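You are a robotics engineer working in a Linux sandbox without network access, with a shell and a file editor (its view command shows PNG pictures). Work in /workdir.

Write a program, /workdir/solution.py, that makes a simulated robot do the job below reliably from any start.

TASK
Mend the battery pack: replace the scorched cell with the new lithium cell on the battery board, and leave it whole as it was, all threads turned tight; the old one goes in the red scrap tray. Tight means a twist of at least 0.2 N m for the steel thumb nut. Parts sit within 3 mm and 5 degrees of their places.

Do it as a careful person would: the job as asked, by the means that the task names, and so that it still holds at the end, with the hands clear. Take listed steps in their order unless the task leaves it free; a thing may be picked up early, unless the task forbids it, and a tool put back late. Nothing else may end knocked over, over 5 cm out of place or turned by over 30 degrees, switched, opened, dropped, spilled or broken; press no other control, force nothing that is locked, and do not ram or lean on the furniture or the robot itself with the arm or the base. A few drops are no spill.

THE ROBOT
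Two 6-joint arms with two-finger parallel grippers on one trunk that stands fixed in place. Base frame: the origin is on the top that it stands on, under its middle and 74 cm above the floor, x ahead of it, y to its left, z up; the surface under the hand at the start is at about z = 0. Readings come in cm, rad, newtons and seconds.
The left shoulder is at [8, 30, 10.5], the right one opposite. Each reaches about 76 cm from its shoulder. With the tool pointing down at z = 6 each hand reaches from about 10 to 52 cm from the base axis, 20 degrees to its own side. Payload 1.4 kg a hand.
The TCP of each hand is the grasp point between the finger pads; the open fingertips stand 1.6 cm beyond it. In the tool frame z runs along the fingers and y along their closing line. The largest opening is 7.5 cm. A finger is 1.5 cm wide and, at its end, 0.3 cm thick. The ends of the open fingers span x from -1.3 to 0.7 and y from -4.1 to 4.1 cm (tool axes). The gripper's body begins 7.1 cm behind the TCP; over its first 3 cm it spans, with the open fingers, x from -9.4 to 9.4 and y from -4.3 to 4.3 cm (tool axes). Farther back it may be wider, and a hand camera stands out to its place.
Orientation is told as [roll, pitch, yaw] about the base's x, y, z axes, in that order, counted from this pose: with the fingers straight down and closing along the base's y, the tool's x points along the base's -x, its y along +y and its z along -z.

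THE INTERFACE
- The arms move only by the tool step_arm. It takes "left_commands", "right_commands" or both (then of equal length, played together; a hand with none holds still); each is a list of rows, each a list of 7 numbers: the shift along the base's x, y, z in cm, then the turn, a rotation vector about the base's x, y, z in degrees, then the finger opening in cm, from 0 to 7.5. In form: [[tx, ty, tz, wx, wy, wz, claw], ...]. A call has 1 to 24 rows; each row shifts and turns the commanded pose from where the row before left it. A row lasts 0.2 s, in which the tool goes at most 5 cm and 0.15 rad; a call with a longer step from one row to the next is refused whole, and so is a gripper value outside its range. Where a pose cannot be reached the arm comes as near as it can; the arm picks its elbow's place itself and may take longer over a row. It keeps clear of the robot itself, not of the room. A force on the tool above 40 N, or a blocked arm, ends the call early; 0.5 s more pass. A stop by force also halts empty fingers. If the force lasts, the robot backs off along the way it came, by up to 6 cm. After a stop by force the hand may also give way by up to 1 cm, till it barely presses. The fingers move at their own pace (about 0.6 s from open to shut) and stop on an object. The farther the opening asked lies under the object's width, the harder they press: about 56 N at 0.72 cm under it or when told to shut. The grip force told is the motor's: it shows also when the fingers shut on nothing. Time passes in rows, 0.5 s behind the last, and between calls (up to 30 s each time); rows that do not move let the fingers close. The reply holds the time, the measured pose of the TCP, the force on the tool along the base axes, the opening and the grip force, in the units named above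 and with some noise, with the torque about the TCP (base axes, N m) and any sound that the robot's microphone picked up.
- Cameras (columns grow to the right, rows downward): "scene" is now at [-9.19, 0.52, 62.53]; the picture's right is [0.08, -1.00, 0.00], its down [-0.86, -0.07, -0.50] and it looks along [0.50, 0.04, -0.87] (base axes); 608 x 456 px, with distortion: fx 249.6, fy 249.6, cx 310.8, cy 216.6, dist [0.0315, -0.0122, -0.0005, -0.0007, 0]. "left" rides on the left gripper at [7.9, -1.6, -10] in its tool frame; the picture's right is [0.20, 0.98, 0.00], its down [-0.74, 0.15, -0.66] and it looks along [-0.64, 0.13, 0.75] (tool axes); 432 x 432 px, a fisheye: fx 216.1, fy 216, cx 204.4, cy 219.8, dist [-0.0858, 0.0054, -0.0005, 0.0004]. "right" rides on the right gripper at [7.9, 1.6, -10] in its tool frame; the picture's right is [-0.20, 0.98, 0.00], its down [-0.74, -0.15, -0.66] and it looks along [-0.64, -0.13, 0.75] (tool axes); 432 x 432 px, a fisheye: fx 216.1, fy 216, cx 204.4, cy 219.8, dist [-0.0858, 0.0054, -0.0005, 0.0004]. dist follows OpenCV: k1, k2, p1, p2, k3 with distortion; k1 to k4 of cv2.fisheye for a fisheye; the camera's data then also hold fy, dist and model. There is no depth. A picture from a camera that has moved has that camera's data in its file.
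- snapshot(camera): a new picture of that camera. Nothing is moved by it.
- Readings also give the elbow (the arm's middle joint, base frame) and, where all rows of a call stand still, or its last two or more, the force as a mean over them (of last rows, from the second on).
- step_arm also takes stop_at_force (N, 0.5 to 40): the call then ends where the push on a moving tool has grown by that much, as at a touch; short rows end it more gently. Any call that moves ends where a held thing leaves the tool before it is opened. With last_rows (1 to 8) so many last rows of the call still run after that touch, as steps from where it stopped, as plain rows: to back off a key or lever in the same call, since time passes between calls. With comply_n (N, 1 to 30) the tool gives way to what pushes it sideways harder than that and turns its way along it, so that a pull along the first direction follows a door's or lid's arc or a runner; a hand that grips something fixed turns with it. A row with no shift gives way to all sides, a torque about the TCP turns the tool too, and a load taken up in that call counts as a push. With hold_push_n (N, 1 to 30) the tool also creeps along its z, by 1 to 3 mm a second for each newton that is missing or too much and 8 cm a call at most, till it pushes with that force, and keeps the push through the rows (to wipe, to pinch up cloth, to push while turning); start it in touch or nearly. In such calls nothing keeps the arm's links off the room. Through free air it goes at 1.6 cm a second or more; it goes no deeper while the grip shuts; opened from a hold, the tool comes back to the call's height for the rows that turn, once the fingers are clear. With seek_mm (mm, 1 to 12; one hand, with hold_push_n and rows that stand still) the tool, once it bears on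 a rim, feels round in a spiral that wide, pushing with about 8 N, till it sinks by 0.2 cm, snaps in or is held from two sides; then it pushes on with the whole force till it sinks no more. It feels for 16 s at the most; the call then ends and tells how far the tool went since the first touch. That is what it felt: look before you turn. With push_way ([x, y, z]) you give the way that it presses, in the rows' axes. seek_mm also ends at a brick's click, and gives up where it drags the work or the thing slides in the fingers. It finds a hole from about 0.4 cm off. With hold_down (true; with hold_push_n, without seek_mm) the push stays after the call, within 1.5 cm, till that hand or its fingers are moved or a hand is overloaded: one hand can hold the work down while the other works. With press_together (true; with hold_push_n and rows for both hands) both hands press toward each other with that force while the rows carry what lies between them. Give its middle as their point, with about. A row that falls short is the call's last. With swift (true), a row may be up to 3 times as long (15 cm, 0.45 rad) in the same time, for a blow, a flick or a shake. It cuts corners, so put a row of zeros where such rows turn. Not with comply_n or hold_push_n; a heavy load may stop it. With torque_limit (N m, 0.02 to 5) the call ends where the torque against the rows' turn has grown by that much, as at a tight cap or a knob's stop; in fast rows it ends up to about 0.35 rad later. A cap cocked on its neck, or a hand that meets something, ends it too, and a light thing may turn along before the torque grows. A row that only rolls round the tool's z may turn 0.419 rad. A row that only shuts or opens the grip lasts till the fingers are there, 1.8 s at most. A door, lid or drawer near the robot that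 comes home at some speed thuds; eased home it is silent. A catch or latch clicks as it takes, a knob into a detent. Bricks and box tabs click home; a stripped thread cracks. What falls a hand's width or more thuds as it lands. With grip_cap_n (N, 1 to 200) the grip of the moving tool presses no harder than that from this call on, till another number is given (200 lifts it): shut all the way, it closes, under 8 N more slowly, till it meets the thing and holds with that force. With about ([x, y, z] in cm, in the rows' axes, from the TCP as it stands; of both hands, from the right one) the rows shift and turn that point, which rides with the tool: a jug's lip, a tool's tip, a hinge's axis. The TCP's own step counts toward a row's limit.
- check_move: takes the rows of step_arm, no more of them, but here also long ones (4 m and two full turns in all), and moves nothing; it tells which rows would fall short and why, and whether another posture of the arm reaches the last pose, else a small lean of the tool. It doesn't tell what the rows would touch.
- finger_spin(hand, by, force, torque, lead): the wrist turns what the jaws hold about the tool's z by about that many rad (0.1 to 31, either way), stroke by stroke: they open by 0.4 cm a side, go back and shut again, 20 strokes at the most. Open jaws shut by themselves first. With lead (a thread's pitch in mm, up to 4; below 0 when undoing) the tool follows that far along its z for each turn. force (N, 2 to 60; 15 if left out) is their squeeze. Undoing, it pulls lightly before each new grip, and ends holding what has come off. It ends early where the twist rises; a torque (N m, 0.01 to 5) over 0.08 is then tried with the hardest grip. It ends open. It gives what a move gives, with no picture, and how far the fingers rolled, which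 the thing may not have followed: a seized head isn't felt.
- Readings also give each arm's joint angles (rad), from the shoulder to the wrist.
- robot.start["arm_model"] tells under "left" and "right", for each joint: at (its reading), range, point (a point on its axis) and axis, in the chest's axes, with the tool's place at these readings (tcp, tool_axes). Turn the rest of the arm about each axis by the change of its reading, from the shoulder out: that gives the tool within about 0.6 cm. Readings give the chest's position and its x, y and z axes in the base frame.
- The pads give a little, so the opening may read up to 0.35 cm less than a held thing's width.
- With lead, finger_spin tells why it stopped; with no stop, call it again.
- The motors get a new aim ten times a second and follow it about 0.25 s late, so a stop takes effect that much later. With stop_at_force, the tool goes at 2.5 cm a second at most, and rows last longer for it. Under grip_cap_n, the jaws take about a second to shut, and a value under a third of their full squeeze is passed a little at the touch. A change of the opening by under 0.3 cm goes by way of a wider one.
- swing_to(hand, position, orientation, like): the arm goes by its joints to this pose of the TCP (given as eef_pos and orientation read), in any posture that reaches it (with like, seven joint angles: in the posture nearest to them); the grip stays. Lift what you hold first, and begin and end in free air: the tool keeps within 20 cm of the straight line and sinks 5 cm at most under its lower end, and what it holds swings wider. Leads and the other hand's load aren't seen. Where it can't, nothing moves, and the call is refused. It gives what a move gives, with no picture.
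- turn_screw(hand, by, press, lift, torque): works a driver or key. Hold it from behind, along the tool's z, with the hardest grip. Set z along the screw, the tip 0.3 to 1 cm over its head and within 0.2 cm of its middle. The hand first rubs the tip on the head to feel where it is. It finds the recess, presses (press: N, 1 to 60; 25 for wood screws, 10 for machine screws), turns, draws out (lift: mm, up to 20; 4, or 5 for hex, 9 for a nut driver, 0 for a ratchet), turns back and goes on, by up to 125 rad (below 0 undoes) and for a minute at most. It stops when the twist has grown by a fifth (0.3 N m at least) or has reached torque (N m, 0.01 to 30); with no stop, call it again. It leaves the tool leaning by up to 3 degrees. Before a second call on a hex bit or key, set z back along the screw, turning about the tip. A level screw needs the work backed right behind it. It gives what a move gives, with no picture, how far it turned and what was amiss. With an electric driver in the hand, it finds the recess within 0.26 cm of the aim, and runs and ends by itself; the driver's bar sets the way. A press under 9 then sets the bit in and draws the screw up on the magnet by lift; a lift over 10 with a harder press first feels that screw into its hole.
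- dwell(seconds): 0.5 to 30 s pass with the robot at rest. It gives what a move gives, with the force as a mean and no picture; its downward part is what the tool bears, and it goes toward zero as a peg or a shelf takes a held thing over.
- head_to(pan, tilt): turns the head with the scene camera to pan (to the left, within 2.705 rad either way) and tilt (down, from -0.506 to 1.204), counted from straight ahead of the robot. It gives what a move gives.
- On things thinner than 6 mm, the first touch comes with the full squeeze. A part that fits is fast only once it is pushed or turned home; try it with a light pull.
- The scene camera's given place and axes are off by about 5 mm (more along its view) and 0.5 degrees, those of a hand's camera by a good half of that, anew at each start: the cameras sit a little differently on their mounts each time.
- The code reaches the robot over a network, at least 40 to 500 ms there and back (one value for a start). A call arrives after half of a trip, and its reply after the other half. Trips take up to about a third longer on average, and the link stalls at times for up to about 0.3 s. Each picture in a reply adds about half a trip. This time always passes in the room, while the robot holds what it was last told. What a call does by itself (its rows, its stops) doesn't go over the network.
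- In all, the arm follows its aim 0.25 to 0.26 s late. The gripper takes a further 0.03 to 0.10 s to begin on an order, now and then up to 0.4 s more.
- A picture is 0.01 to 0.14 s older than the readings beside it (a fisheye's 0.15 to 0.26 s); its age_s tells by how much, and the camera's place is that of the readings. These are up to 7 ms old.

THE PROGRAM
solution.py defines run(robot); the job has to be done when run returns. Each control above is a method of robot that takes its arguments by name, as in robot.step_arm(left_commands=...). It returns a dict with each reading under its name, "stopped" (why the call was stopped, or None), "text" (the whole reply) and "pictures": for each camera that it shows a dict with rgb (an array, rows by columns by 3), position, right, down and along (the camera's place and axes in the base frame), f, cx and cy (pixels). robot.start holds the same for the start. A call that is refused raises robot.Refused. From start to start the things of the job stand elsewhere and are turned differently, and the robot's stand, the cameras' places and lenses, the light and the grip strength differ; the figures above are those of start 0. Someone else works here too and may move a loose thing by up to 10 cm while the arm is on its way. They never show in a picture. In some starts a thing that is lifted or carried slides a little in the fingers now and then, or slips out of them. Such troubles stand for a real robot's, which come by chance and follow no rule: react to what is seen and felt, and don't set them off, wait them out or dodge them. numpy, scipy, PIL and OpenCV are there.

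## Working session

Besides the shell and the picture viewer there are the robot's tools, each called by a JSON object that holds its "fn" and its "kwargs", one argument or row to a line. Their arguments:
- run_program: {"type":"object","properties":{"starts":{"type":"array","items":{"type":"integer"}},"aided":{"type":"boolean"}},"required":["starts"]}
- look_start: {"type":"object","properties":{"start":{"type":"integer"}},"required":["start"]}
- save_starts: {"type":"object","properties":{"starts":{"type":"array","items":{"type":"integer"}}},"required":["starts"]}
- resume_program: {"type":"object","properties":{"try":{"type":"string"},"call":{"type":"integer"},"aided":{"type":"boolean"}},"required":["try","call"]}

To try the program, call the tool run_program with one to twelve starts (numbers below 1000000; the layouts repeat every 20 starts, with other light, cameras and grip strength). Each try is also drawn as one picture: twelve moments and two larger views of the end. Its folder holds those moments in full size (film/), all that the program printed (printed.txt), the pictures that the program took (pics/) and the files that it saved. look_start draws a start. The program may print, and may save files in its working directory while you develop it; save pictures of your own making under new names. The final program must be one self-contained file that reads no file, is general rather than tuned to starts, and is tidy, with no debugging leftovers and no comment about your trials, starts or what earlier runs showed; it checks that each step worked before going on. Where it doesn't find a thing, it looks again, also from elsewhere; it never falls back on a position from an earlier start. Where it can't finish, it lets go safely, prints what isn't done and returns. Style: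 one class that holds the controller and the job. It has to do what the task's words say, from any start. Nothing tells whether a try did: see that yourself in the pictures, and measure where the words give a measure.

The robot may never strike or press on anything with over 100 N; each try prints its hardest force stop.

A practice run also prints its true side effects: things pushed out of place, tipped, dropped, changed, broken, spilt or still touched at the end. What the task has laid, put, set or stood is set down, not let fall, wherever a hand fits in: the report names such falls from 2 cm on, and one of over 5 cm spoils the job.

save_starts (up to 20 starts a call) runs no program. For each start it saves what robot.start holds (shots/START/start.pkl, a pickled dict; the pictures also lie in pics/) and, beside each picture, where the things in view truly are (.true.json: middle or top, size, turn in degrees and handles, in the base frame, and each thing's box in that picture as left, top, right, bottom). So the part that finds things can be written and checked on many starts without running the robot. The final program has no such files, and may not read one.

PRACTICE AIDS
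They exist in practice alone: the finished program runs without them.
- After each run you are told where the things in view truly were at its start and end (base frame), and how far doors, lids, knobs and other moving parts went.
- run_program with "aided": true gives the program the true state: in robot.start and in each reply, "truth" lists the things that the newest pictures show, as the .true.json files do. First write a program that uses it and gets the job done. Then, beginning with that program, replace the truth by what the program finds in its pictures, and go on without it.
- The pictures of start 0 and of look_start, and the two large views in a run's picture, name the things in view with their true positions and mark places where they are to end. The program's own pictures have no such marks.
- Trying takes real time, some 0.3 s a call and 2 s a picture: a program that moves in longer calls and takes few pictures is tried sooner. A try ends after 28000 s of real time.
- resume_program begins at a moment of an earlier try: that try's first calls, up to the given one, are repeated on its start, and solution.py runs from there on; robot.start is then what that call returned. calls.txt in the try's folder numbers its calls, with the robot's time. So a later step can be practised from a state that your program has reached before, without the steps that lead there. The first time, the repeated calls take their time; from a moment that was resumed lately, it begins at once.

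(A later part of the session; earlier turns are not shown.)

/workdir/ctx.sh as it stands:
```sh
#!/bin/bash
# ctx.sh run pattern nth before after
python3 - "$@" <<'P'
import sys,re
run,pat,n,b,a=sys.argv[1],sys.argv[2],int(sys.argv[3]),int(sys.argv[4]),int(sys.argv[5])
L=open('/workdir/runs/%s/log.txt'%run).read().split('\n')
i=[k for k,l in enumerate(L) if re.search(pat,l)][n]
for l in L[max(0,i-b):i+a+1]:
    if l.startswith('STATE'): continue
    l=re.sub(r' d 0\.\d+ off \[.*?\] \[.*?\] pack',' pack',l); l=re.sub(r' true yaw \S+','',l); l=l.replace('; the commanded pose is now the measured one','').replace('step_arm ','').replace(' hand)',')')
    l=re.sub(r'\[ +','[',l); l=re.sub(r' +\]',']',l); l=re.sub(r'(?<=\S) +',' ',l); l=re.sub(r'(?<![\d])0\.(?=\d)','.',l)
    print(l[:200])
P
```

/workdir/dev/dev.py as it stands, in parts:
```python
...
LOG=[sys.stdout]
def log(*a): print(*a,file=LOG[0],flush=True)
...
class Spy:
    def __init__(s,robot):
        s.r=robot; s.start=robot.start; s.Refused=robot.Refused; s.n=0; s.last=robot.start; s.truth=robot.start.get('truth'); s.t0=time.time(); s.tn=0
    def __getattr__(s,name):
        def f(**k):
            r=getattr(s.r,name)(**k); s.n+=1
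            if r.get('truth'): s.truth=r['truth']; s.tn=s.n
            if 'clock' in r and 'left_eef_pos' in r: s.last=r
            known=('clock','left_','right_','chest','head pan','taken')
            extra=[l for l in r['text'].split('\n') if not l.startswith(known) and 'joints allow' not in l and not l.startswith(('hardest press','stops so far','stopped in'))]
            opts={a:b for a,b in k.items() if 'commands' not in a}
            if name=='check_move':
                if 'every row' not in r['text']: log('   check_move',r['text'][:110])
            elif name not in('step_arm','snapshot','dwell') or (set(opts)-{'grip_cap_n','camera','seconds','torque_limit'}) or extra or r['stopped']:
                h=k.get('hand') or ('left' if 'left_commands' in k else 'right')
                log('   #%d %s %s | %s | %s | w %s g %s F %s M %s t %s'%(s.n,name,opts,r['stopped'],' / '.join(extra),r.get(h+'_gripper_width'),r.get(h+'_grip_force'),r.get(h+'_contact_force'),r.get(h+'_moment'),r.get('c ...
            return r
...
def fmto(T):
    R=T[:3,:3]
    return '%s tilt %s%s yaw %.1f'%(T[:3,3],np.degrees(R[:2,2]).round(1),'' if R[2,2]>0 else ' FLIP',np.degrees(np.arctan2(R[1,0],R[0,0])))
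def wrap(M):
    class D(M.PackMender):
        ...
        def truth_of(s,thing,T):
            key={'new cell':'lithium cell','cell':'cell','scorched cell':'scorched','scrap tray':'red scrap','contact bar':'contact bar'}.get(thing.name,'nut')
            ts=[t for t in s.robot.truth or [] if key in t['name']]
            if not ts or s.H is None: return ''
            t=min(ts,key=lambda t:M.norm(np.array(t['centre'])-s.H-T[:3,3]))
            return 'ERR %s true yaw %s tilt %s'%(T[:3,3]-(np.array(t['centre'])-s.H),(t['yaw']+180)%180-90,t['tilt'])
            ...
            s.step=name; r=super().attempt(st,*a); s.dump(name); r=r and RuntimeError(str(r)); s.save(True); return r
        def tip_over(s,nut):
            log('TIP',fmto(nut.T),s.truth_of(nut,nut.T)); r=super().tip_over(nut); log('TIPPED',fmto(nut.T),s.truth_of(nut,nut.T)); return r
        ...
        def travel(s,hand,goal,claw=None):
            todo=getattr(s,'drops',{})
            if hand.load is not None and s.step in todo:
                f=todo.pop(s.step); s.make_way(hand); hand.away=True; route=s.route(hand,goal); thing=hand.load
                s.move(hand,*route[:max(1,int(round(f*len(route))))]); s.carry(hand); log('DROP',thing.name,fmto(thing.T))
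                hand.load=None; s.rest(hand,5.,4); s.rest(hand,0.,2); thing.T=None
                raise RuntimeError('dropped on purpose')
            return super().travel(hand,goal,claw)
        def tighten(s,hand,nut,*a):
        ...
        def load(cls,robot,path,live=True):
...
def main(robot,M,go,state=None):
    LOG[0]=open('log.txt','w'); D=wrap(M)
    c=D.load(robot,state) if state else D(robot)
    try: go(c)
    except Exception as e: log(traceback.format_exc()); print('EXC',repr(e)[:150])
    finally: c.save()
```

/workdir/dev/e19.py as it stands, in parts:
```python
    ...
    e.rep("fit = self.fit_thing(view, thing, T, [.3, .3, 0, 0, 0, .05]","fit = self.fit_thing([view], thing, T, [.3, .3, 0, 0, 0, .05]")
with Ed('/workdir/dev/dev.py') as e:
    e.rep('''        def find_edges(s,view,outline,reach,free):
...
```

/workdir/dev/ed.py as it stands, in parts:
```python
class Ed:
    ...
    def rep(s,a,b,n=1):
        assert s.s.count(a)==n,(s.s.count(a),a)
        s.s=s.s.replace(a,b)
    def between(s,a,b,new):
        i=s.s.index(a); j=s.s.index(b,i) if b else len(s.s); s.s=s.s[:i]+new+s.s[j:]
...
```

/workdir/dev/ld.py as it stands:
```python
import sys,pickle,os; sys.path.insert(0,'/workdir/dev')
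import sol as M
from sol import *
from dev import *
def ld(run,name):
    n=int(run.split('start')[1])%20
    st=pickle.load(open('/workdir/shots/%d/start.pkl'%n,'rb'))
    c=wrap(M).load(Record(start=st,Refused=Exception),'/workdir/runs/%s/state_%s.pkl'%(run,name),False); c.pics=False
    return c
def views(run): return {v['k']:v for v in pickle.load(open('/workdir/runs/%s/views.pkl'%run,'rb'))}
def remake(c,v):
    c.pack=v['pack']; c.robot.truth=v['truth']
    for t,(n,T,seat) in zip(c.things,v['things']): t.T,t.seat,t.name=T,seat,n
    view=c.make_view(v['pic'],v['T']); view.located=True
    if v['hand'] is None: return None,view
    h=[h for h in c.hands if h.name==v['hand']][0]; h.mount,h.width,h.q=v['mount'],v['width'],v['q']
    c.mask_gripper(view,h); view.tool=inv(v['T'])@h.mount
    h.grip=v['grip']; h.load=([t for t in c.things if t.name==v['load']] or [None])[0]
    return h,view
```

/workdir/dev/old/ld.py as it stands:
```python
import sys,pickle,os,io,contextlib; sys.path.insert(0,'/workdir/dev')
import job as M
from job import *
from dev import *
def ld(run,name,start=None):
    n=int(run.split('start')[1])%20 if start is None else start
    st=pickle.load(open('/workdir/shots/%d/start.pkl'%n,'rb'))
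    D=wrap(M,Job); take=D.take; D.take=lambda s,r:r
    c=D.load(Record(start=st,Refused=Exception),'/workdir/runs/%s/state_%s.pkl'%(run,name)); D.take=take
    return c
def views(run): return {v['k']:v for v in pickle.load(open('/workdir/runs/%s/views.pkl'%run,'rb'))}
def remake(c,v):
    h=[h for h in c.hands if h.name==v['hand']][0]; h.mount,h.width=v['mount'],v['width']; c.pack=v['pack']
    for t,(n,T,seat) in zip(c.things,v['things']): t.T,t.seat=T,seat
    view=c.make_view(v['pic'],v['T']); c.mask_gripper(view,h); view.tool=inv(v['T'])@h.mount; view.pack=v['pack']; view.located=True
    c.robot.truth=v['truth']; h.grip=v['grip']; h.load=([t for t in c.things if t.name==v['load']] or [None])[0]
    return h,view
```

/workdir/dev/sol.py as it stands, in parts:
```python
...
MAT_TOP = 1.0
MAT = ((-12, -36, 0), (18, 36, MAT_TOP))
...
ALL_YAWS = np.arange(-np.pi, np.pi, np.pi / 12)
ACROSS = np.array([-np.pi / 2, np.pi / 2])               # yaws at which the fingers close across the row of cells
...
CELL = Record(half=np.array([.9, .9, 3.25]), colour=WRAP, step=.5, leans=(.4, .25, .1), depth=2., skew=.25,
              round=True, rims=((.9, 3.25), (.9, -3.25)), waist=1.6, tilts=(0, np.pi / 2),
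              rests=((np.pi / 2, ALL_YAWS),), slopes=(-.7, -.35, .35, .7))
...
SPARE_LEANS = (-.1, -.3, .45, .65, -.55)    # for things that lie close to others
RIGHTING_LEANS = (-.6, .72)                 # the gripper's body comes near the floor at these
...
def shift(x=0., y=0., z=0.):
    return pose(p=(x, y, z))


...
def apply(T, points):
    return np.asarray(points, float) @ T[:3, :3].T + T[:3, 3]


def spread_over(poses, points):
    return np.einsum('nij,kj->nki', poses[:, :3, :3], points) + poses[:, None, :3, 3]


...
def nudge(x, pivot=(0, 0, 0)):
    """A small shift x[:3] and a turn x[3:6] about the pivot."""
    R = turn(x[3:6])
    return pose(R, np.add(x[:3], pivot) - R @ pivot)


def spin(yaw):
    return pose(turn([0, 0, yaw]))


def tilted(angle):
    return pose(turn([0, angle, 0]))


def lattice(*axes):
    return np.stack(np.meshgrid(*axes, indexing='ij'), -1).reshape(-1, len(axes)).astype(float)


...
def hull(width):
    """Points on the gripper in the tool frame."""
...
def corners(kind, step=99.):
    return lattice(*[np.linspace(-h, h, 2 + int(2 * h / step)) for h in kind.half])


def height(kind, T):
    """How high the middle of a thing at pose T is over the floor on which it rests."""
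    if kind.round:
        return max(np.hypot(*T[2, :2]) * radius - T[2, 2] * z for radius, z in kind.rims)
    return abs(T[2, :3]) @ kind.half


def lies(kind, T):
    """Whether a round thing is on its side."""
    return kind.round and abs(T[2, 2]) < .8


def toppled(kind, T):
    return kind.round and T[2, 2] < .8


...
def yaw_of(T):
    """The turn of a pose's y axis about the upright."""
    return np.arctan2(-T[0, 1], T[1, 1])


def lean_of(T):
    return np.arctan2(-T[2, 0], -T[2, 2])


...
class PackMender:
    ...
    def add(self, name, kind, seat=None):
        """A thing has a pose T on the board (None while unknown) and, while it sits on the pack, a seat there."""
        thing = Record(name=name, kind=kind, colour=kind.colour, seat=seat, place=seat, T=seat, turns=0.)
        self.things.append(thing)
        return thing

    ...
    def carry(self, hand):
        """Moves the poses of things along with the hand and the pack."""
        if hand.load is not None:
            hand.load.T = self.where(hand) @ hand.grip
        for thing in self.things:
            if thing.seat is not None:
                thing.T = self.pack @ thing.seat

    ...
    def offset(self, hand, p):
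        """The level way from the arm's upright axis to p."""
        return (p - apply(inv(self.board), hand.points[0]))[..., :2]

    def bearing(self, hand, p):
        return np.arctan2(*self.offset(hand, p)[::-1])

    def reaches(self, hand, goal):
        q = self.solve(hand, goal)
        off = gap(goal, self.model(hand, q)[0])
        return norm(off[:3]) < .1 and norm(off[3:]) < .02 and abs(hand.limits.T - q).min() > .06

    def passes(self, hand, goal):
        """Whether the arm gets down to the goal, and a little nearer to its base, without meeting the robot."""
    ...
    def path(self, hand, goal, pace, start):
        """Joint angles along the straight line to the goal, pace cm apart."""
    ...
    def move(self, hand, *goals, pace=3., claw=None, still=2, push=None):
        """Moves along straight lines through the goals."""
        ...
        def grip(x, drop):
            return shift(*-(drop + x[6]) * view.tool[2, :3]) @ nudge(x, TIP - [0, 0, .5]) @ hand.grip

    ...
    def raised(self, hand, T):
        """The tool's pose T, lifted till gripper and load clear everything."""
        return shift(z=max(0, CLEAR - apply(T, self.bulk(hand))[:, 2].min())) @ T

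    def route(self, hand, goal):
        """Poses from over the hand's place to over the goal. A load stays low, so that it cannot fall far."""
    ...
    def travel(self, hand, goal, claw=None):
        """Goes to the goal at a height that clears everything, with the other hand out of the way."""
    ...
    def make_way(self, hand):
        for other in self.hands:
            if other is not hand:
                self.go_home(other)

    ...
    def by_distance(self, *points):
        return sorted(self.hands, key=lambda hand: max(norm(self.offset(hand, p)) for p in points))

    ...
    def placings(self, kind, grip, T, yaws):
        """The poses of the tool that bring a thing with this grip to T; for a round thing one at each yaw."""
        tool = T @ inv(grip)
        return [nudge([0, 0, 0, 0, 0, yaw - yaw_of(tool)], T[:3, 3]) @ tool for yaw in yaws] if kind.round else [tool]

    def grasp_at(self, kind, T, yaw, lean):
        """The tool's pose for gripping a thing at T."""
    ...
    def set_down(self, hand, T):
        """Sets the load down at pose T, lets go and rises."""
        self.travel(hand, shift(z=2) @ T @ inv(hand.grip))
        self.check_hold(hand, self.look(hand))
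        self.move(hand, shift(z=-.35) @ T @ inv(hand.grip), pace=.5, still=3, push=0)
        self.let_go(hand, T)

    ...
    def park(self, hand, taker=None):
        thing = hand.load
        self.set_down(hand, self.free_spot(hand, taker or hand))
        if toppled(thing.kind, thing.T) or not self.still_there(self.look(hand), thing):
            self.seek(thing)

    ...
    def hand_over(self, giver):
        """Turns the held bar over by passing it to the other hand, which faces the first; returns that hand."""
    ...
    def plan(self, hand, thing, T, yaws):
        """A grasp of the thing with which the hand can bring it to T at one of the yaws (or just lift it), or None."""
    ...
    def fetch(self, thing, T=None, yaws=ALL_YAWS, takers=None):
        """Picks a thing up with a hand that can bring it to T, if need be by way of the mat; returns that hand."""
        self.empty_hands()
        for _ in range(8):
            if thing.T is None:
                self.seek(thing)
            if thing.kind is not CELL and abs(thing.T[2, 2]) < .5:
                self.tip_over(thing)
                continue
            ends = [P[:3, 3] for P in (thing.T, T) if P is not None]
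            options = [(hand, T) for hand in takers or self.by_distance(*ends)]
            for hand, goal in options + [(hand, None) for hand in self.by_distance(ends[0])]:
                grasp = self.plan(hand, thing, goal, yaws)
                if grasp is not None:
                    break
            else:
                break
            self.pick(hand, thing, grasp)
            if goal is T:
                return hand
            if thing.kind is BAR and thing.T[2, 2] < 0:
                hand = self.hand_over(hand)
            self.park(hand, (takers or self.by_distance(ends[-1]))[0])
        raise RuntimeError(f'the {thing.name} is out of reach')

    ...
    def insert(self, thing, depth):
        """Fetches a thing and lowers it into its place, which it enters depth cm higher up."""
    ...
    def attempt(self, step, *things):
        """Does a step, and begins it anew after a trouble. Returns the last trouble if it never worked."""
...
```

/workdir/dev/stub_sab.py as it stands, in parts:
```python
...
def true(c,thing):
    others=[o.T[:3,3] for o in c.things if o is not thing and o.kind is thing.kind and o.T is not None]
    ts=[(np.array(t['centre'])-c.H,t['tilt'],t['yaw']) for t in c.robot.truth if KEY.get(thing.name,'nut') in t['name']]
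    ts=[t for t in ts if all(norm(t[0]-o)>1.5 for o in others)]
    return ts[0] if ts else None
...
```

```bash
cd /workdir; ./ctx.sh 029_start100 'STEP screw_on_rightnut' 0 0 75 > /tmp/a.txt; cut -c1-175 /tmp/a.txt
```

```text
STEP screw_on_rightnut # 406 t 669.2
PICK right nut right lean .16 yaw -15 [-7.82 -15.11 1.7] tilt [-0. -0.] yaw -15.0
 look 118 r 556 .9 390/451 pack [-.14 .12] 3.5 TCP [-8.14 -15.04 14.62] tilt [-9.6 1.7] yaw -14.9 w 5.03 # 411 t 676.8
   find 119 still_there right nut True [(53, 1.3), (52, 1.3)] [-7.81 -15.14 1.7] tilt [0. -0.] yaw -15.0 
 look 120 r 296 .69 221/355 pack [-.27 .08] 3.8 TCP [-8.43 -15.25 5.29] tilt [-8.9 2.5] yaw -15.2 w 5.03 # 413 t 679.0
   find 121 still_there right nut True [(42, .81), (42, .81)] [-7.85 -15.12 1.7] tilt [-0. -0.] yaw -14.3 
   trim [-.04 .01 .06] -> [-.04 .01 .06 0.] in 0
 look 122 r 241 .67 182/302 pack [-.28 .06] 3.7 TCP [-8.18 -15.05 2.82] tilt [-9. 2.2] yaw -15.2 w 2.6 # 416 t 682.6
 look 123 r 293 .68 226/364 pack [-.27 .08] 3.8 TCP [-8.6 -15.3 5.67] tilt [-8.8 2.4] yaw -15.0 w 2.6 # 419 t 686.4
   hold 124 right nut True [(26, .7), (30, .79), (29, .76)] d [0. 0. 0.] [0. 0. 0.] [-8.24 -15.37 4.55] tilt [.2 0.] yaw -15.0 
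   #420 {} | stopped in row 14 (right): the held thing left the tool | | w .0 g 5.1 F [1.9, .2, .1] M [-.02, .0, .0] t 690.3
TROUBLE screw_on_rightnut RuntimeError('the right nut slipped out of the fingers') # 421 t 691.5
STEP screw_on_rightnut # 426 t 698.1
   find 127 spot right nut True [(46, 1.44), (37, .55), (40, .74), (42, .64), (47, .8), (28, .1)] [-6.59 -13.99 1.7] tilt [-0. -0.] yaw 1.1 
 look 128 r 423 .85 215/274 pack [-.15 .1] 3.6 TCP [-6.49 -14.24 14.7] tilt [-14.3 -14.4] yaw 44.6 w 7.48 # 430 t 704.0
 look 129 r 470 .89 297/350 pack [-.15 .14] 3.6 TCP [-6.65 -14.08 13.94] tilt [-17.2 11.1] yaw -30.2 w 7.48 # 433 t 707.9
   find 131 examine right nut True [(47, 1.26), (47, 1.34), (47, 1.25), (46, 1.34), (39, .99), (41, 1.13)] [-6.6 -13.96 1.7] tilt [0. 0.] yaw .0 
SOUGHT right nut [-6.6 -13.96 1.7] tilt [0. 0.] yaw .0 in 10
PICK right nut right lean .16 yaw -30 [-6.6 -13.96 1.7] tilt [0. 0.] yaw .0
 look 132 r 483 .88 326/387 pack [-.12 .14] 3.4 TCP [-7.01 -13.84 14.17] tilt [-8.7 5.7] yaw -29.9 w 5.0 # 438 t 711.5
   find 133 still_there right nut True [(47, 1.3), (47, 1.3)] [-6.59 -13.96 1.7] tilt [-0. 0.] yaw .2 
 look 134 r 295 .8 230/299 pack [-.27 .13] 3.9 TCP [-7. -13.55 5.31] tilt [-8.3 5.1] yaw -29.9 w 5.0 # 440 t 713.5
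   find 135 still_there right nut True [(43, .9), (48, .89)] [-6.62 -13.95 1.7] tilt [-0. 0.] yaw 9.1 
   trim [-.02 -.07 -.08] -> [-.02 -.07 -.08 0.] in 0
 look 136 r 226 .73 180/257 pack [-.3 .08] 3.9 TCP [-7.01 -13.71 2.95] tilt [-8.3 4.6] yaw -30.0 w 2.6 # 443 t 717.0
 look 137 r 299 .83 247/308 pack [-.27 .06] 3.9 TCP [-7.17 -13.88 6.09] tilt [-8.4 4.6] yaw -30.0 w 2.6 # 446 t 720.6
   hold 138 right nut True [(29, .78), (32, .84), (32, .84)] d [0. 0. 0.] [0. 0. 0.] [-6.76 -14.09 4.84] tilt [-.2 -.2] yaw -30.0 
 look 139 r 379 .83 239/316 pack [-.19 .08] 3.5 TCP [.74 -6.92 14.65] tilt [7.8 -7.5] yaw 141.9 w 2.5 # 450 t 729.5
   hold 140 right nut True [(7, .19), (16, .44), (35, .92)] d [.1 .04 .65] [.2 .3 -0.] [.33 -6.63 12.75] tilt [-.1 -1.6] yaw 142.0 
 look 141 r 365 .85 225/286 pack [-.17 .1] 3.5 TCP [.72 -6.98 13.43] tilt [9. -6.4] yaw 141.9 w 2.5 # 452 t 731.5
   hold 142 right nut True [(31, .82), (30, .81), (30, .81)] d [0. 0. 0.] [0. 0. 0.] [.27 -6.73 11.53] tilt [1.2 -.5] yaw 141.9 
   trim [.01 .01 .02] -> [.01 .01 .02 0.] in 0
   press 4 -.06 F [-.1 .8 7.8] # 454
   stroke True turns 5.47 F [-2.3 -.1 5.3] M [0. -.05 .05] w 2.5 g 31.8 # 456
   press -6 .96 F [-.2 .1 -1.7] # 458
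 look 143 r 382 .85 240/307 pack [-.17 .09] 3.5 TCP [.7 -6.71 14.67] tilt [7.1 -7.3] yaw 142.1 w 2.5 # 463 t 757.3
   hold 144 right nut True [(33, .87), (34, .87), (34, .87)] d [0. 0. 0.] [0. 0. 0.] [.31 -6.43 12.76] tilt [-.8 -1.5] yaw 142.2 
 look 145 r 378 .85 238/303 pack [-.18 .1] 3.5 TCP [.51 -6.9 13.62] tilt [8. -6.3] yaw 142.2 w 2.5 # 465 t 759.5
   hold 146 right nut True [(31, .82), (32, .84), (32, .84)] d [0. 0. 0.] [0. 0. 0.] [.1 -6.65 11.72] tilt [.2 -.5] yaw 142.2 
   trim [.16 -.06 -.16] -> [.05 .01 -0. 0.] in 3
   press 4 -.07 F [-1.5 -1. 6.3] # 470
   stroke True turns 5.47 F [-1.6 .2 6.9] M [.01 -.05 .06] w 2.5 g 32.2 # 472
   press -6 1.24 F [.4 -.2 -.9] # 474
 look 147 r 392 .86 248/309 pack [-.18 .09] 3.5 TCP [.54 -6.78 14.77] tilt [6.7 -6.7] yaw 142.3 w 2.5 # 479 t 788.4
   hold 148 right nut True [(34, .89), (36, .92), (36, .92)] d [0. 0. 0.] [0. 0. 0.] [.17 -6.51 12.86] tilt [-1.2 -.9] yaw 142.3 
 look 149 r 364 .86 223/282 pack [-.17 .1] 3.5 TCP [.65 -6.9 13.49] tilt [7.5 -6.1] yaw 142.1 w 2.5 # 481 t 790.6
   hold 150 right nut True [(33, .87), (32, .82), (32, .82)] d [0. 0. 0.] [0. 0. 0.] [.25 -6.65 11.58] tilt [-.3 -.2] yaw 142.1 
   trim [-.02 .07 -.03] -> [.04 .01 -.07 0.] in 2
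   press 4 -.1 F [-1.4 -.2 6.9] # 485
   stroke True turns 5.47 F [-2.1 -1.5 5.4] M [.01 -.06 .01] w 2.5 g 32.0 # 487
   press -6 1.45 F [.9 .3 -1.] # 489
 look 151 r 374 .83 228/303 pack [-.19 .08] 3.6 TCP [.7 -6.83 14.97] tilt [6.2 -7.2] yaw 142.0 w 2.5 # 493 t 817.8
   hold 152 right nut True [(33, .87), (34, .87), (34, .87)] d [0. 0. 0.] [0. 0. 0.] [.35 -6.55 13.06] tilt [-1.7 -1.3] yaw 142.0 
 look 153 r 367 .86 224/282 pack [-.18 .09] 3.6 TCP [.7 -7.09 13.6] tilt [7.8 -5.7] yaw 142.3 w 2.5 # 495 t 820.0
   hold 154 right nut True [(31, .82), (34, .85), (34, .85)] d [0. 0. 0.] [0. 0. 0.] [.29 -6.85 11.69] tilt [-.1 .1] yaw 142.3 
   trim [-.05 .02 -.13] -> [-.05 .02 -.13 0.] in 0
   press 4 -.06 F [.6 .9 8.4] # 497
   stroke True turns 5.46 F [-2.6 .1 5.2] M [-.17 .01 .04] w 2.5 g 32.6 # 499
   press -6 .18 F [1.1 .5 -5.4] # 501
 look 155 r 394 .86 249/310 pack [-.27 .07] 3.6 TCP [.68 -7.42 13.31] tilt [6.8 -6.6] yaw 141.7 w 4.41 # 506 t 840.9
 look 156 r 379 .87 235/292 pack [-.27 .07] 3.6 TCP [.73 -7.03 12.06] tilt [7.5 -6.] yaw 142.2 w 4.41 # 508 t 843.0
   trim [-.21 .01 -.07] -> [-.05 .01 -.1 0.] in 3
   stroke True turns 4.93 F [-.7 -.5 -1.6] M [-.13 .12 .04] w 2.62 g 21.4 # 514
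 look 157 r 369 .87 227/283 pack [-.27 .07] 3.6 TCP [.35 -7.21 11.7] tilt [6.8 -5.8] yaw 141.7 w 4.42 # 519 t 864.7
   trim [.17 .19 .24] -> [-.03 -.04 .19 0.] in 3
   stroke True turns 4.40 F [.4 1.1 -2.4] M [-.25 .24 .07] w 2.59 g 20.7 # 525
 look 158 r 364 .84 224/292 pack [-.26 .06] 3.5 TCP [.34 -7.14 11.7] tilt [6.3 -6.9] yaw 142.2 w 4.38 # 530 t 884.8
   trim [.16 .08 .18] -> [-0. -0. .14 0.] in 1
   stroke True turns 3.86 F [-.2 .1 -.8] M [-.22 .16 .04] w 2.63 g 22.8 # 534
 look 159 r 372 .87 231/288 pack [-.29 .05] 3.4 TCP [.56 -7.11 11.86] tilt [5.5 -7.4] yaw 142.3 w 4.41 # 539 t 903.3
 look 160 r 377 .87 236/290 pack [-.29 .06] 3.4 TCP [.72 -6.9 11.86] tilt [6.9 -5.9] yaw 142.4 w 4.41 # 542 t 907.1
   trim [-.25 -.13 -.02] -> [-.08 -.05 -.05 0.] in 2
   stroke True turns 3.33 F [-1.6 .3 -2.6] M [-.19 .14 .05] w 2.59 g 20.3 # 547
 look 161 r 370 .86 229/289 pack [-.31 .04] 3.2 TCP [.27 -7.3 11.67] tilt [6.6 -6.1] yaw 141.8 w 4.37 # 552 t 927.2
   trim [.16 .24 .12] -> [-.02 .03 .09 0.] in 2
```

```bash
cd /workdir/dev; cat > e24.py <<'P'
from ed import Ed
with Ed() as e:
    e.between('''    def choose(self, hand, poses, width, *but, room=0.):''','''    def placings(self''','''    def feasible(self, hand, poses, width, *but, room=0.):
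        """Those of these poses of the tool that are in reach and leave room around the gripper; the best first."""
        points, options = hull(width), []
        tools = spread_over(np.reshape(poses, (-1, 4, 4)), points)
        for T, free, heights in zip(poses, self.room(tools, *but), tools[..., 2] - MAT_TOP):
            if free.min() >= room and np.minimum(free, heights)[points[:, 2] < -1].min() > .5:
                roll = yaw_of(T) - self.bearing(hand, T[:3, 3])
                options.append((-min(2.5, free.min()) - .4 * np.cos(roll), T))
        for _, T in sorted(options, key=lambda option: option[0]):
            if self.reaches(hand, T) and self.reaches(hand, shift(z=3) @ T):
                yield T

    def choose(self, hand, poses, width, *but, room=0.):
        """The best feasible one of these poses at which the arm keeps off the robot, or None."""
        for T in self.feasible(hand, poses, width, *but, room=room):
            self.make_way(hand)
            if self.passes(hand, T):
                return T
        return None

''')
    e.between('''    def free_spot(self, hand, taker):''','''    def set_down(self''','''    def rightings(self, kind, T):
        """Grasps of a toppled thing at T from which the wrist can turn it up by a right angle."""
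        heading = np.arctan2(T[1, 2], T[0, 2])
        ways = zip(heading + np.array([0, np.pi]), RIGHTING_LEANS) if lies(kind, T) else product(ALL_YAWS, RIGHTING_LEANS)
        return [self.grasp_at(kind, T, yaw, lean) for yaw, lean in ways]

    def handy(self, hand, thing, T):
        """Whether the hand could go on with a thing at T: a cell on its side must lie so that it can be set up."""
        if thing.kind is not CELL or not lies(CELL, T):
            return True
        return all(any(True for _ in self.feasible(hand, self.rightings(CELL, spun), 5., thing, room=.3))
                   for spun in (nudge([0, 0, 0, 0, 0, yaw], T[:3, 3]) @ T for yaw in (-.15, .15)))

    def free_spot(self, hand, taker):
        """A pose of the hand's load on a free part of the mat, handy for the taker; upright if it can be."""
        thing, kind = hand.load, hand.load.kind
        places = lattice(*[np.arange(low + 3, high - 2, 1.5) for low, high in np.array(MAT).T[:2]], [0])
        stretch = np.max([abs(norm(self.offset(arm, places), axis=1) - 28) - 5 for arm in (hand, taker)], 0).clip(0)
        for angle in kind.tilts if kind.round else np.linspace(0, np.pi, 5):
            options = []
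            for way in {angle, -angle}:
                rest = tilted(way) if kind.round else spin(way) @ tilted(np.pi * (hand.grip[2, 2] > 0))
                rest = shift(z=MAT_TOP + height(kind, rest)) @ rest
                turned = [spin(yaw) @ rest for yaw in (ALL_YAWS[::3] if lies(kind, rest) else [0])]
                points = places[:, None] + np.vstack([apply(T, corners(kind, 2.)) for T in turned])
                inside = ((points > np.add(MAT[0], 2)) & (points < np.add(MAT[1], -2)))[..., :2].all((1, 2))
                room = self.room(points, thing).min(1)
                cost = .4 * stretch + .1 * norm(places, axis=1) - np.minimum(room, 4.5)
                options += [(cost[i], shift(*places[i]) @ rest) for i in np.flatnonzero(inside & (room > 1.5))]
            for _, T in sorted(options, key=lambda option: option[0])[:120]:
                tools = self.feasible(hand, self.placings(kind, hand.grip, T, ALL_YAWS), 5., thing, room=1.5)
                for tool in tools:
                    if self.handy(taker, thing, tool @ hand.grip) and self.passes(hand, tool):
                        return tool @ hand.grip
        raise RuntimeError(f'there is no free place for the {thing.name}')

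''')
    e.between('''        leans = kind.leans + SPARE_LEANS * (T is None)''','''            if grasp is not None and (T is None or self.choose(''','''        leans = kind.leans + SPARE_LEANS * (T is None)
        groups = [[self.grasp_at(kind, thing.T, yaw + askew, lean) for yaw in around]
                  for askew in ((0, -.4, .4) if T is None and lies(kind, thing.T) else (0,)) for lean in leans]
        if T is None and toppled(kind, thing.T):
            groups.insert(0, self.rightings(kind, thing.T))
        for group in groups if kind.round else [[one] for group in groups for one in group]:
            grasp = self.choose(hand, group, claw, thing)
''')
    e.rep("if norm(slid[:3]) > .6 * kind.depth","if norm(slid[:3]) > .45 * kind.depth")
P
cat ed.py; python3 e24.py; grep -n "def plan" -A 20 sol.py
```

```text
class Ed:
    def __init__(s,f='/workdir/dev/sol.py'): s.f=f; s.s=open(f).read()
    def rep(s,a,b,n=1):
        assert s.s.count(a)==n,(s.s.count(a),a)
        s.s=s.s.replace(a,b)
    def between(s,a,b,new):
        i=s.s.index(a); j=s.s.index(b,i) if b else len(s.s); s.s=s.s[:i]+new+s.s[j:]
    def __enter__(s): return s
    def __exit__(s,t,*a):
        if t is None: compile(s.s,s.f,'exec'); open(s.f,'w').write(s.s)
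1381:    def plan(self, hand, thing, T, yaws):
1382-        """A grasp of the thing with which the hand can bring it to T at one of the yaws (or just lift it), or None."""
1383-        kind, claw, around = thing.kind, 2 * thing.kind.half[0] + 2.4, self.yaws(thing)
1384-        if T is not None and abs(T[2, 2] - thing.T[2, 2]) > .01:
1385-            return None
1386-        leans = kind.leans + SPARE_LEANS * (T is None)
1387-        groups = [[self.grasp_at(kind, thing.T, yaw + askew, lean) for yaw in around]
1388-                  for askew in ((0, -.4, .4) if T is None and lies(kind, thing.T) else (0,)) for lean in leans]
1389-        if T is None and toppled(kind, thing.T):
1390-            groups.insert(0, self.rightings(kind, thing.T))
1391-        for group in groups if kind.round else [[one] for group in groups for one in group]:
1392-            grasp = self.choose(hand, group, claw, thing)
1393-            if grasp is not None and (T is None or self.choose(
1394-                    hand, self.placings(kind, inv(grasp) @ thing.T, T, yaws), claw, thing) is not None):
1395-                return grasp
1396-        return None
1397-
1398-    def fetch(self, thing, T=None, yaws=ALL_YAWS, takers=None):
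1399-        """Picks a thing up with a hand that can bring it to T, if need be by way of the mat; returns that hand."""
1400-        self.empty_hands()
1401-        for _ in range(8):
```

```bash
cd /workdir/dev; cat > e25.py <<'P'
from ed import Ed
with Ed() as e:
    e.between('''    def handy(self, hand, thing, T):''','''    def free_spot(self''','''    def handy(self, hand, thing, T, yaws=(0,)):
        """Whether the hand could go on with a thing at T, also turned by the yaws: a lying cell must be set up."""
        if thing.kind is not CELL or not lies(CELL, T):
            return True
        grasps = [self.rightings(CELL, nudge([0, 0, 0, 0, 0, yaw], T[:3, 3]) @ T) for yaw in yaws]
        return all(list(self.feasible(hand, some, 4.2, thing)) for some in grasps)

''')
    e.rep('''        thing, kind = hand.load, hand.load.kind
        places = lattice(*[np.arange(low + 3''','''        thing, kind = hand.load, hand.load.kind
        self.make_way(hand)
        places = lattice(*[np.arange(low + 3''')
    e.rep("if self.handy(taker, thing, tool @ hand.grip) and","if self.handy(taker, thing, tool @ hand.grip, (-.2, .2)) and")
    e.rep('''            for hand, goal in options + [(hand, None) for hand in self.by_distance(ends[0])]:
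''','''            helpers = sorted(self.by_distance(ends[0]), key=lambda hand: not self.handy(hand, thing, thing.T))
            for hand, goal in options + [(hand, None) for hand in helpers]:
''')
with Ed('/workdir/dev/dev.py') as e:
    e.rep("s.t0=time.time(); s.tn=0","s.t0=time.time(); s.tn=0; s.sab=None")
    e.rep('''        def f(**k):
''','''        def f(**k):
            if name=='step_arm' and s.sab is not None:
                key=[a for a in k if 'commands' in a][0]; rows=[list(r) for r in k[key]]; i=min(18,int(s.sab*(len(rows)-2))); s.sab=None
                while len(rows)<i+6: rows.append([0]*6+[0.])
                for r in rows[i:i+3]: r[6]=s.last[key[:-9]+'_gripper_width']+1.
                k[key]=rows; log('DROP at row',i,'of',len(rows))
''')
    e.between('''            if hand.load is not None and s.step in todo:''','''            return super().travel(hand,goal,claw)''','''            if hand.load is not None and s.step in todo:
                f=todo.pop(s.step); s.make_way(hand); hand.away=True; route=s.route(hand,goal); thing=hand.load
                log('DROPPING',thing.name,'at',route[int(f*(len(route)-1))][:3,3]); s.robot.sab=f; s.move(hand,*route,goal)
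                raise RuntimeError('drop failed')
''')
    e.rep('''        def tip_over(s,nut):''','''        def hand_over(s,giver):
            log('HANDOVER',giver.name,fmto(giver.load.T)); r=super().hand_over(giver); s.carry(r); log('HANDED',r.name,fmto(r.load.T),'F',[h.force for h in s.hands])
            for h in s.hands: s.robot.snapshot(camera=h.name)
            s.robot.snapshot(camera='scene'); log('   ',s.truth_of(r.load,r.load.T)); return r
        def tip_over(s,nut):''')
P
python3 e25.py
cat > stub_cyc.py <<'P'
import sys,os; sys.path.insert(0,'/workdir/dev')
import sol as M
from sol import *
from dev import *
def run(robot): main(robot,M,go)
def go(c):
    n=int(os.getcwd().split('start')[-1]); rng=np.random.default_rng(n); c.most=60; c.drops={}
    clock=lambda:c.robot.last['clock']
    def do(*a):
        t=c.attempt(*a)
        if t: log('GAVEUP',a[0].__name__,t); raise KeyError('gave up')
    def cycle(thing):
        T=c.pack@shift(z=(8 if thing.kind is CELL else 2))@thing.place
        hand=c.fetch(thing,T,ACROSS)
        tool=c.choose(hand,c.placings(thing.kind,hand.grip,T,ACROSS),4.,thing)
        if c.todo:
            c.todo=False; c.drops={c.step:rng.uniform(0,1)}; c.travel(hand,c.raised(hand,tool))
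        log('RECOVERED',thing.name); c.park(hand)
    def flip(bar):
        hand=c.fetch(bar); c.park(c.hand_over(hand))
    do(c.warm_up); do(c.find_scorched)
    if n%2==0:
        while clock()<1400: c.todo=True; do(cycle,c.new)
    else:
        for t in (*c.nuts,c.bar): do(c.take_off,t)
        do(flip,c.bar); c.todo=False; do(cycle,c.bar)
        c.drops={'scrap':rng.uniform(0,1)}; do(c.scrap)
        k=0
        while clock()<1500: c.todo=True; do(cycle,[c.bar,c.nuts[0],c.new,c.bar,c.nuts[1]][k%5]); k+=1
    do(c.withdraw)
P
cat > t74.py <<'P'
from ld import *
LOG[0]=open(os.devnull,'w')
import time
c=ld('029_start106','t1'); c.passes=lambda *a:True; c.make_way=lambda h:None
rng=np.random.default_rng(0); cell=c.new
for h in c.hands: h.load=None; h.q=h.zero.copy()
goal=c.pack@cell.place; n=0
while n<40:
    T=shift(rng.uniform(-14,20),rng.uniform(-38,38),1.9)@spin(rng.uniform(-3.2,3.2))@tilted(np.pi/2)
    if c.room(apply(T,corners(CELL,2.)),cell).min()<.05: continue
    n+=1; cell.T=T; path=[]; t0=time.time(); start=fmto(T)
    for it in range(6):
        ends=[cell.T[:3,3],goal[:3,3]]
        options=[(h,goal) for h in c.by_distance(*ends)]+[(h,None) for h in sorted(c.by_distance(ends[0]),key=lambda h:not c.handy(h,cell,cell.T))]
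        for h,g in options:
            G=c.plan(h,cell,g,ACROSS)
            if G is not None: break
        else: path.append('STUCK'); break
        path.append('%s %.2f'%(h.name[0],lean_of(G)))
        if g is not None: break
        if not lies(CELL,cell.T): cell.T=cell.T@spin(yaw_of(inv(cell.T)@G))
        h.load=cell; h.grip=inv(G)@cell.T
        try: cell.T=c.free_spot(h,c.by_distance(goal[:3,3])[0])
        except RuntimeError: path.append('NOSPOT'); h.load=None; break
        h.load=None; path.append(str(cell.T[:3,3].round(0)))
    print(T[:2,3].round(0),round(np.degrees(np.arctan2(T[1,2],T[0,2]))),*path,'%.0fs'%(time.time()-t0))
P
python3 t74.py
```

```text
[-13.  24.] 151 l 0.72 [-9.  0.  4.] l 0.40 0s
[ 7. 17.] 16 l 0.25 NOSPOT 4s
[18. 24.] 178 l 0.40 [12.  3.  2.] l 0.72 [-9. -0.  4.] l 0.40 2s
[ 15. -35.] 84 r 0.72 [-9. -2.  4.] l 0.40 0s
[-8. 28.] 15 l 0.40 NOSPOT 4s
[19. 14.] 55 STUCK 0s
[ 9. -8.] -134 r 0.40 [ -6. -30.   2.] r 0.72 [-9. -2.  4.] l 0.40 4s
[11.  2.] -70 r 0.72 [-9. -2.  4.] l 0.40 0s
[ 16. -21.] 45 r 0.65 [12.  3.  2.] l 0.72 [-9. -0.  4.] l 0.40 2s
[-11.  25.] 105 l 0.72 [-9. -0.  4.] l 0.40 0s
[ 13. -20.] -164 r 0.40 [ -6. -30.   2.] r 0.72 [-9. -2.  4.] l 0.40 4s
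[-7. 34.] -49 l 0.40 NOSPOT 4s
[-10.  10.] 157 l 0.72 [-9.  0.  4.] l 0.40 0s
[ 1. 35.] 0 l 0.40 NOSPOT 4s
[18. -3.] 95 STUCK 0s
[ 18. -29.] 84 r 0.10 [ -6. -30.   2.] r 0.72 [-9. -1.  4.] l 0.40 4s
[18. 36.] -178 l 0.72 [-9.  0.  4.] l 0.40 0s
[15. 37.] 168 l 0.72 [-9. -0.  4.] l 0.40 0s
[-9. 36.] 143 l 0.72 [-9.  0.  4.] l 0.40 0s
[14. -2.] -98 l 0.40 NOSPOT 4s
[13. 32.] -86 l 0.40 NOSPOT 4s
[-13.  18.] 42 l 0.40 NOSPOT 4s
[-13.  17.] -177 l 0.72 [-9.  0.  4.] l 0.40 0s
[12.  1.] 157 l 0.10 [12.  3.  2.] l 0.72 [-9. -0.  4.] l 0.40 2s
[-12.  26.] -159 l 0.72 [-9.  0.  4.] l 0.40 0s
[  5. -18.] -95 r 0.72 [-9. -2.  4.] l 0.40 0s
[ 16. -21.] -138 r 0.45 [ -6. -30.   2.] r 0.72 [-9. -1.  4.] l 0.40 4s
[14.  5.] -78 r 0.72 [-9. -2.  4.] l 0.40 0s
[ 19. -10.] 19 STUCK 0s
[14. -6.] 121 r 0.40 [12. -3.  2.] l -0.60 [-9. -0.  4.] l 0.40 2s
[-14. -10.] -155 r 0.72 [-9. -2.  4.] l 0.40 0s
[ 18. -28.] 134 r -0.60 [-9. -2.  4.] l 0.40 0s
[-12.  -9.] -26 r 0.40 [12. -3.  2.] l -0.60 [-9. -0.  4.] l 0.40 2s
[ 3. 36.] 101 l -0.60 [-9.  0.  4.] l 0.40 0s
[16.  1.] -57 l 0.65 NOSPOT 3s
[ 20. -14.] -116 STUCK 0s
[16. 24.] 62 l 0.10 [12.  3.  2.] l 0.72 [-9.  0.  4.] l 0.40 2s
[19. 32.] 91 l 0.40 NOSPOT 4s
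[ 15. -19.] -132 r 0.40 [ -6. -30.   2.] r 0.72 [-9. -2.  4.] l 0.40 4s
[  6. -23.] 10 r 0.40 [12. -3.  2.] l -0.60 [-9. -0.  4.] l 0.40 2s
```

```bash
cd /workdir/dev; python3 - <<'P'
import json,glob
for n in (0,3,7):
    for t in json.load(open(glob.glob('/workdir/shots/%d/pics/*scene.true.json'%n)[0])).__iter__():
        if isinstance(t,dict) and ('leaflet' in t['name'] or 'board' in t['name']): print(t)
P
cat > e26.py <<'P'
from ed import Ed
with Ed() as e:
    e.rep('''                turned = [spin(yaw) @ rest''','''                if (rest @ inv(hand.grip))[2, 2] > -.4:
                    continue
                turned = [spin(yaw) @ rest''')
    e.rep("sorted(options, key=lambda option: option[0])[:120]:","sorted(options, key=lambda option: option[0]):")
P
python3 e26.py; python3 t74.py | grep -v ' [0-2]s'; cd ..; python3 -c "
import cv2,numpy as np
a=cv2.imread('runs/029_start106/d339_look.jpg');b=cv2.imread('runs/029_start106/d344_find.jpg');c=cv2.imread('runs/029_start106/d101_look.jpg')
cv2.imwrite('v/m.png',np.hstack([b[150:600,200:750],c[150:600,100:750]]))"
```

```text
[ 16. -21.] -138 r 0.45 [ -6. -30.   2.] r 0.72 [-9. -1.  4.] l 0.40 5s
```

View /workdir/v/m.png

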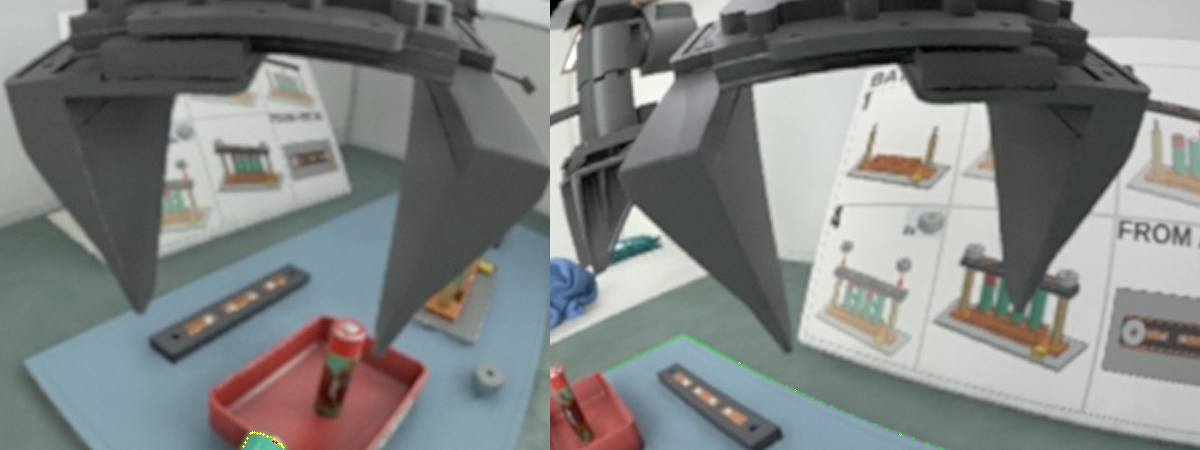

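```bash
cd /workdir/dev; python3 - <<'P'
import json,glob
for n in range(0,20):
    d=json.load(open(glob.glob('/workdir/shots/%d/pics/*scene.true.json'%n)[0]))
    ts=d if isinstance(d,list) else [v for v in d.values() if isinstance(v,list)][0]
    b=[t for t in ts if t['name']=='battery board'][0]; l=[t for t in ts if 'leaflet' in t['name']][0]
    if n<1: print(l)
    print(n,[round(a-c,1) for a,c in zip(l['centre'],[b['centre'][0]-3,b['centre'][1],0])],l.get('size'),l['yaw'],l.get('tilt'),end=' | ')
P
python3 t74.py | grep -E 'STUCK|NOSPOT'
```

```text
{'name': 'battery leaflet', 'centre': [65.9, -2.0, 13.3], 'size': [42.0, 19.3, 26.5], 'yaw': -92.0, 'tilt': 0, 'foot_top_z': [0.0, 26.5], 'box': [269, 31, 419, 149]}
0 [33.9, -4.0, 13.3] [42.0, 19.3, 26.5] -92.0 0 | 1 [33.0, 0.1, 13.3] [42.0, 19.3, 26.5] -92.0 0 | 2 [33.6, -4.2, 13.3] [42.0, 19.3, 26.5] -87.0 0 | 3 [33.0, -1.9, 13.3] [42.0, 19.3, 26.5] -89.0 0 | 4 [34.0, 3.0, 13.3] [42.0, 19.3, 26.5] -88.0 0 | 5 [33.1, 6.6, 13.3] [42.0, 19.3, 26.5] -89.0 0 | 6 [33.8, 1.3, 13.3] [42.0, 19.3, 26.5] -92.0 0 | 7 [33.9, 2.8, 13.3] [42.0, 19.3, 26.5] -89.0 0 | 8 [33.8, 0.7, 13.3] [42.0, 19.3, 26.5] -91.0 0 | 9 [33.1, 4.4, 13.3] [42.0, 19.3, 26.5] -88.0 0 | 10 [33.1, -0.8, 13.3] [42.0, 19.3, 26.5] -88.0 0 | 11 [34.1, -1.8, 13.3] [42.0, 19.3, 26.5] -89.0 0 | 12 [33.4, 3.0, 13.3] [42.0, 19.3, 26.5] -92.0 0 | 13 [33.8, 2.5, 13.3] [42.0, 19.3, 26.5] -88.0 0 | 14 [34.4, 1.4, 13.3] [42.0, 19.3, 26.5] -89.0 0 | 15 [33.2, -0.2, 13.3] [42.0, 19.3, 26.5] -88.0 0 | 16 [33.5, 4.1, 13.3] [42.0, 19.3, 26.5] -93.0 0 | 17 [33.6, 1.7, 13.3] [42.0, 19.3, 26.5] -92.0 0 | 18 [34.1, 2.8, 13.3] [42.0, 19.3, 26.5] -92.0 0 | 19 [33.0, 2.1, 13.3] [42.0, 19.3, 26.5] -87.0 0 | [ 7. 17.] 16 l 0.25 NOSPOT 2s
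[-8. 28.] 15 l 0.40 NOSPOT 2s
[19. 14.] 55 STUCK 0s
[-7. 34.] -49 l 0.40 NOSPOT 2s
[ 1. 35.] 0 l 0.40 NOSPOT 2s
[18. -3.] 95 STUCK 0s
[14. -2.] -98 l 0.40 NOSPOT 2s
[13. 32.] -86 l 0.40 NOSPOT 2s
[-13.  18.] 42 l 0.40 NOSPOT 2s
[ 19. -10.] 19 STUCK 0s
[16.  1.] -57 l 0.65 NOSPOT 2s
[ 20. -14.] -116 STUCK 0s
[19. 32.] 91 l 0.40 NOSPOT 2s
```

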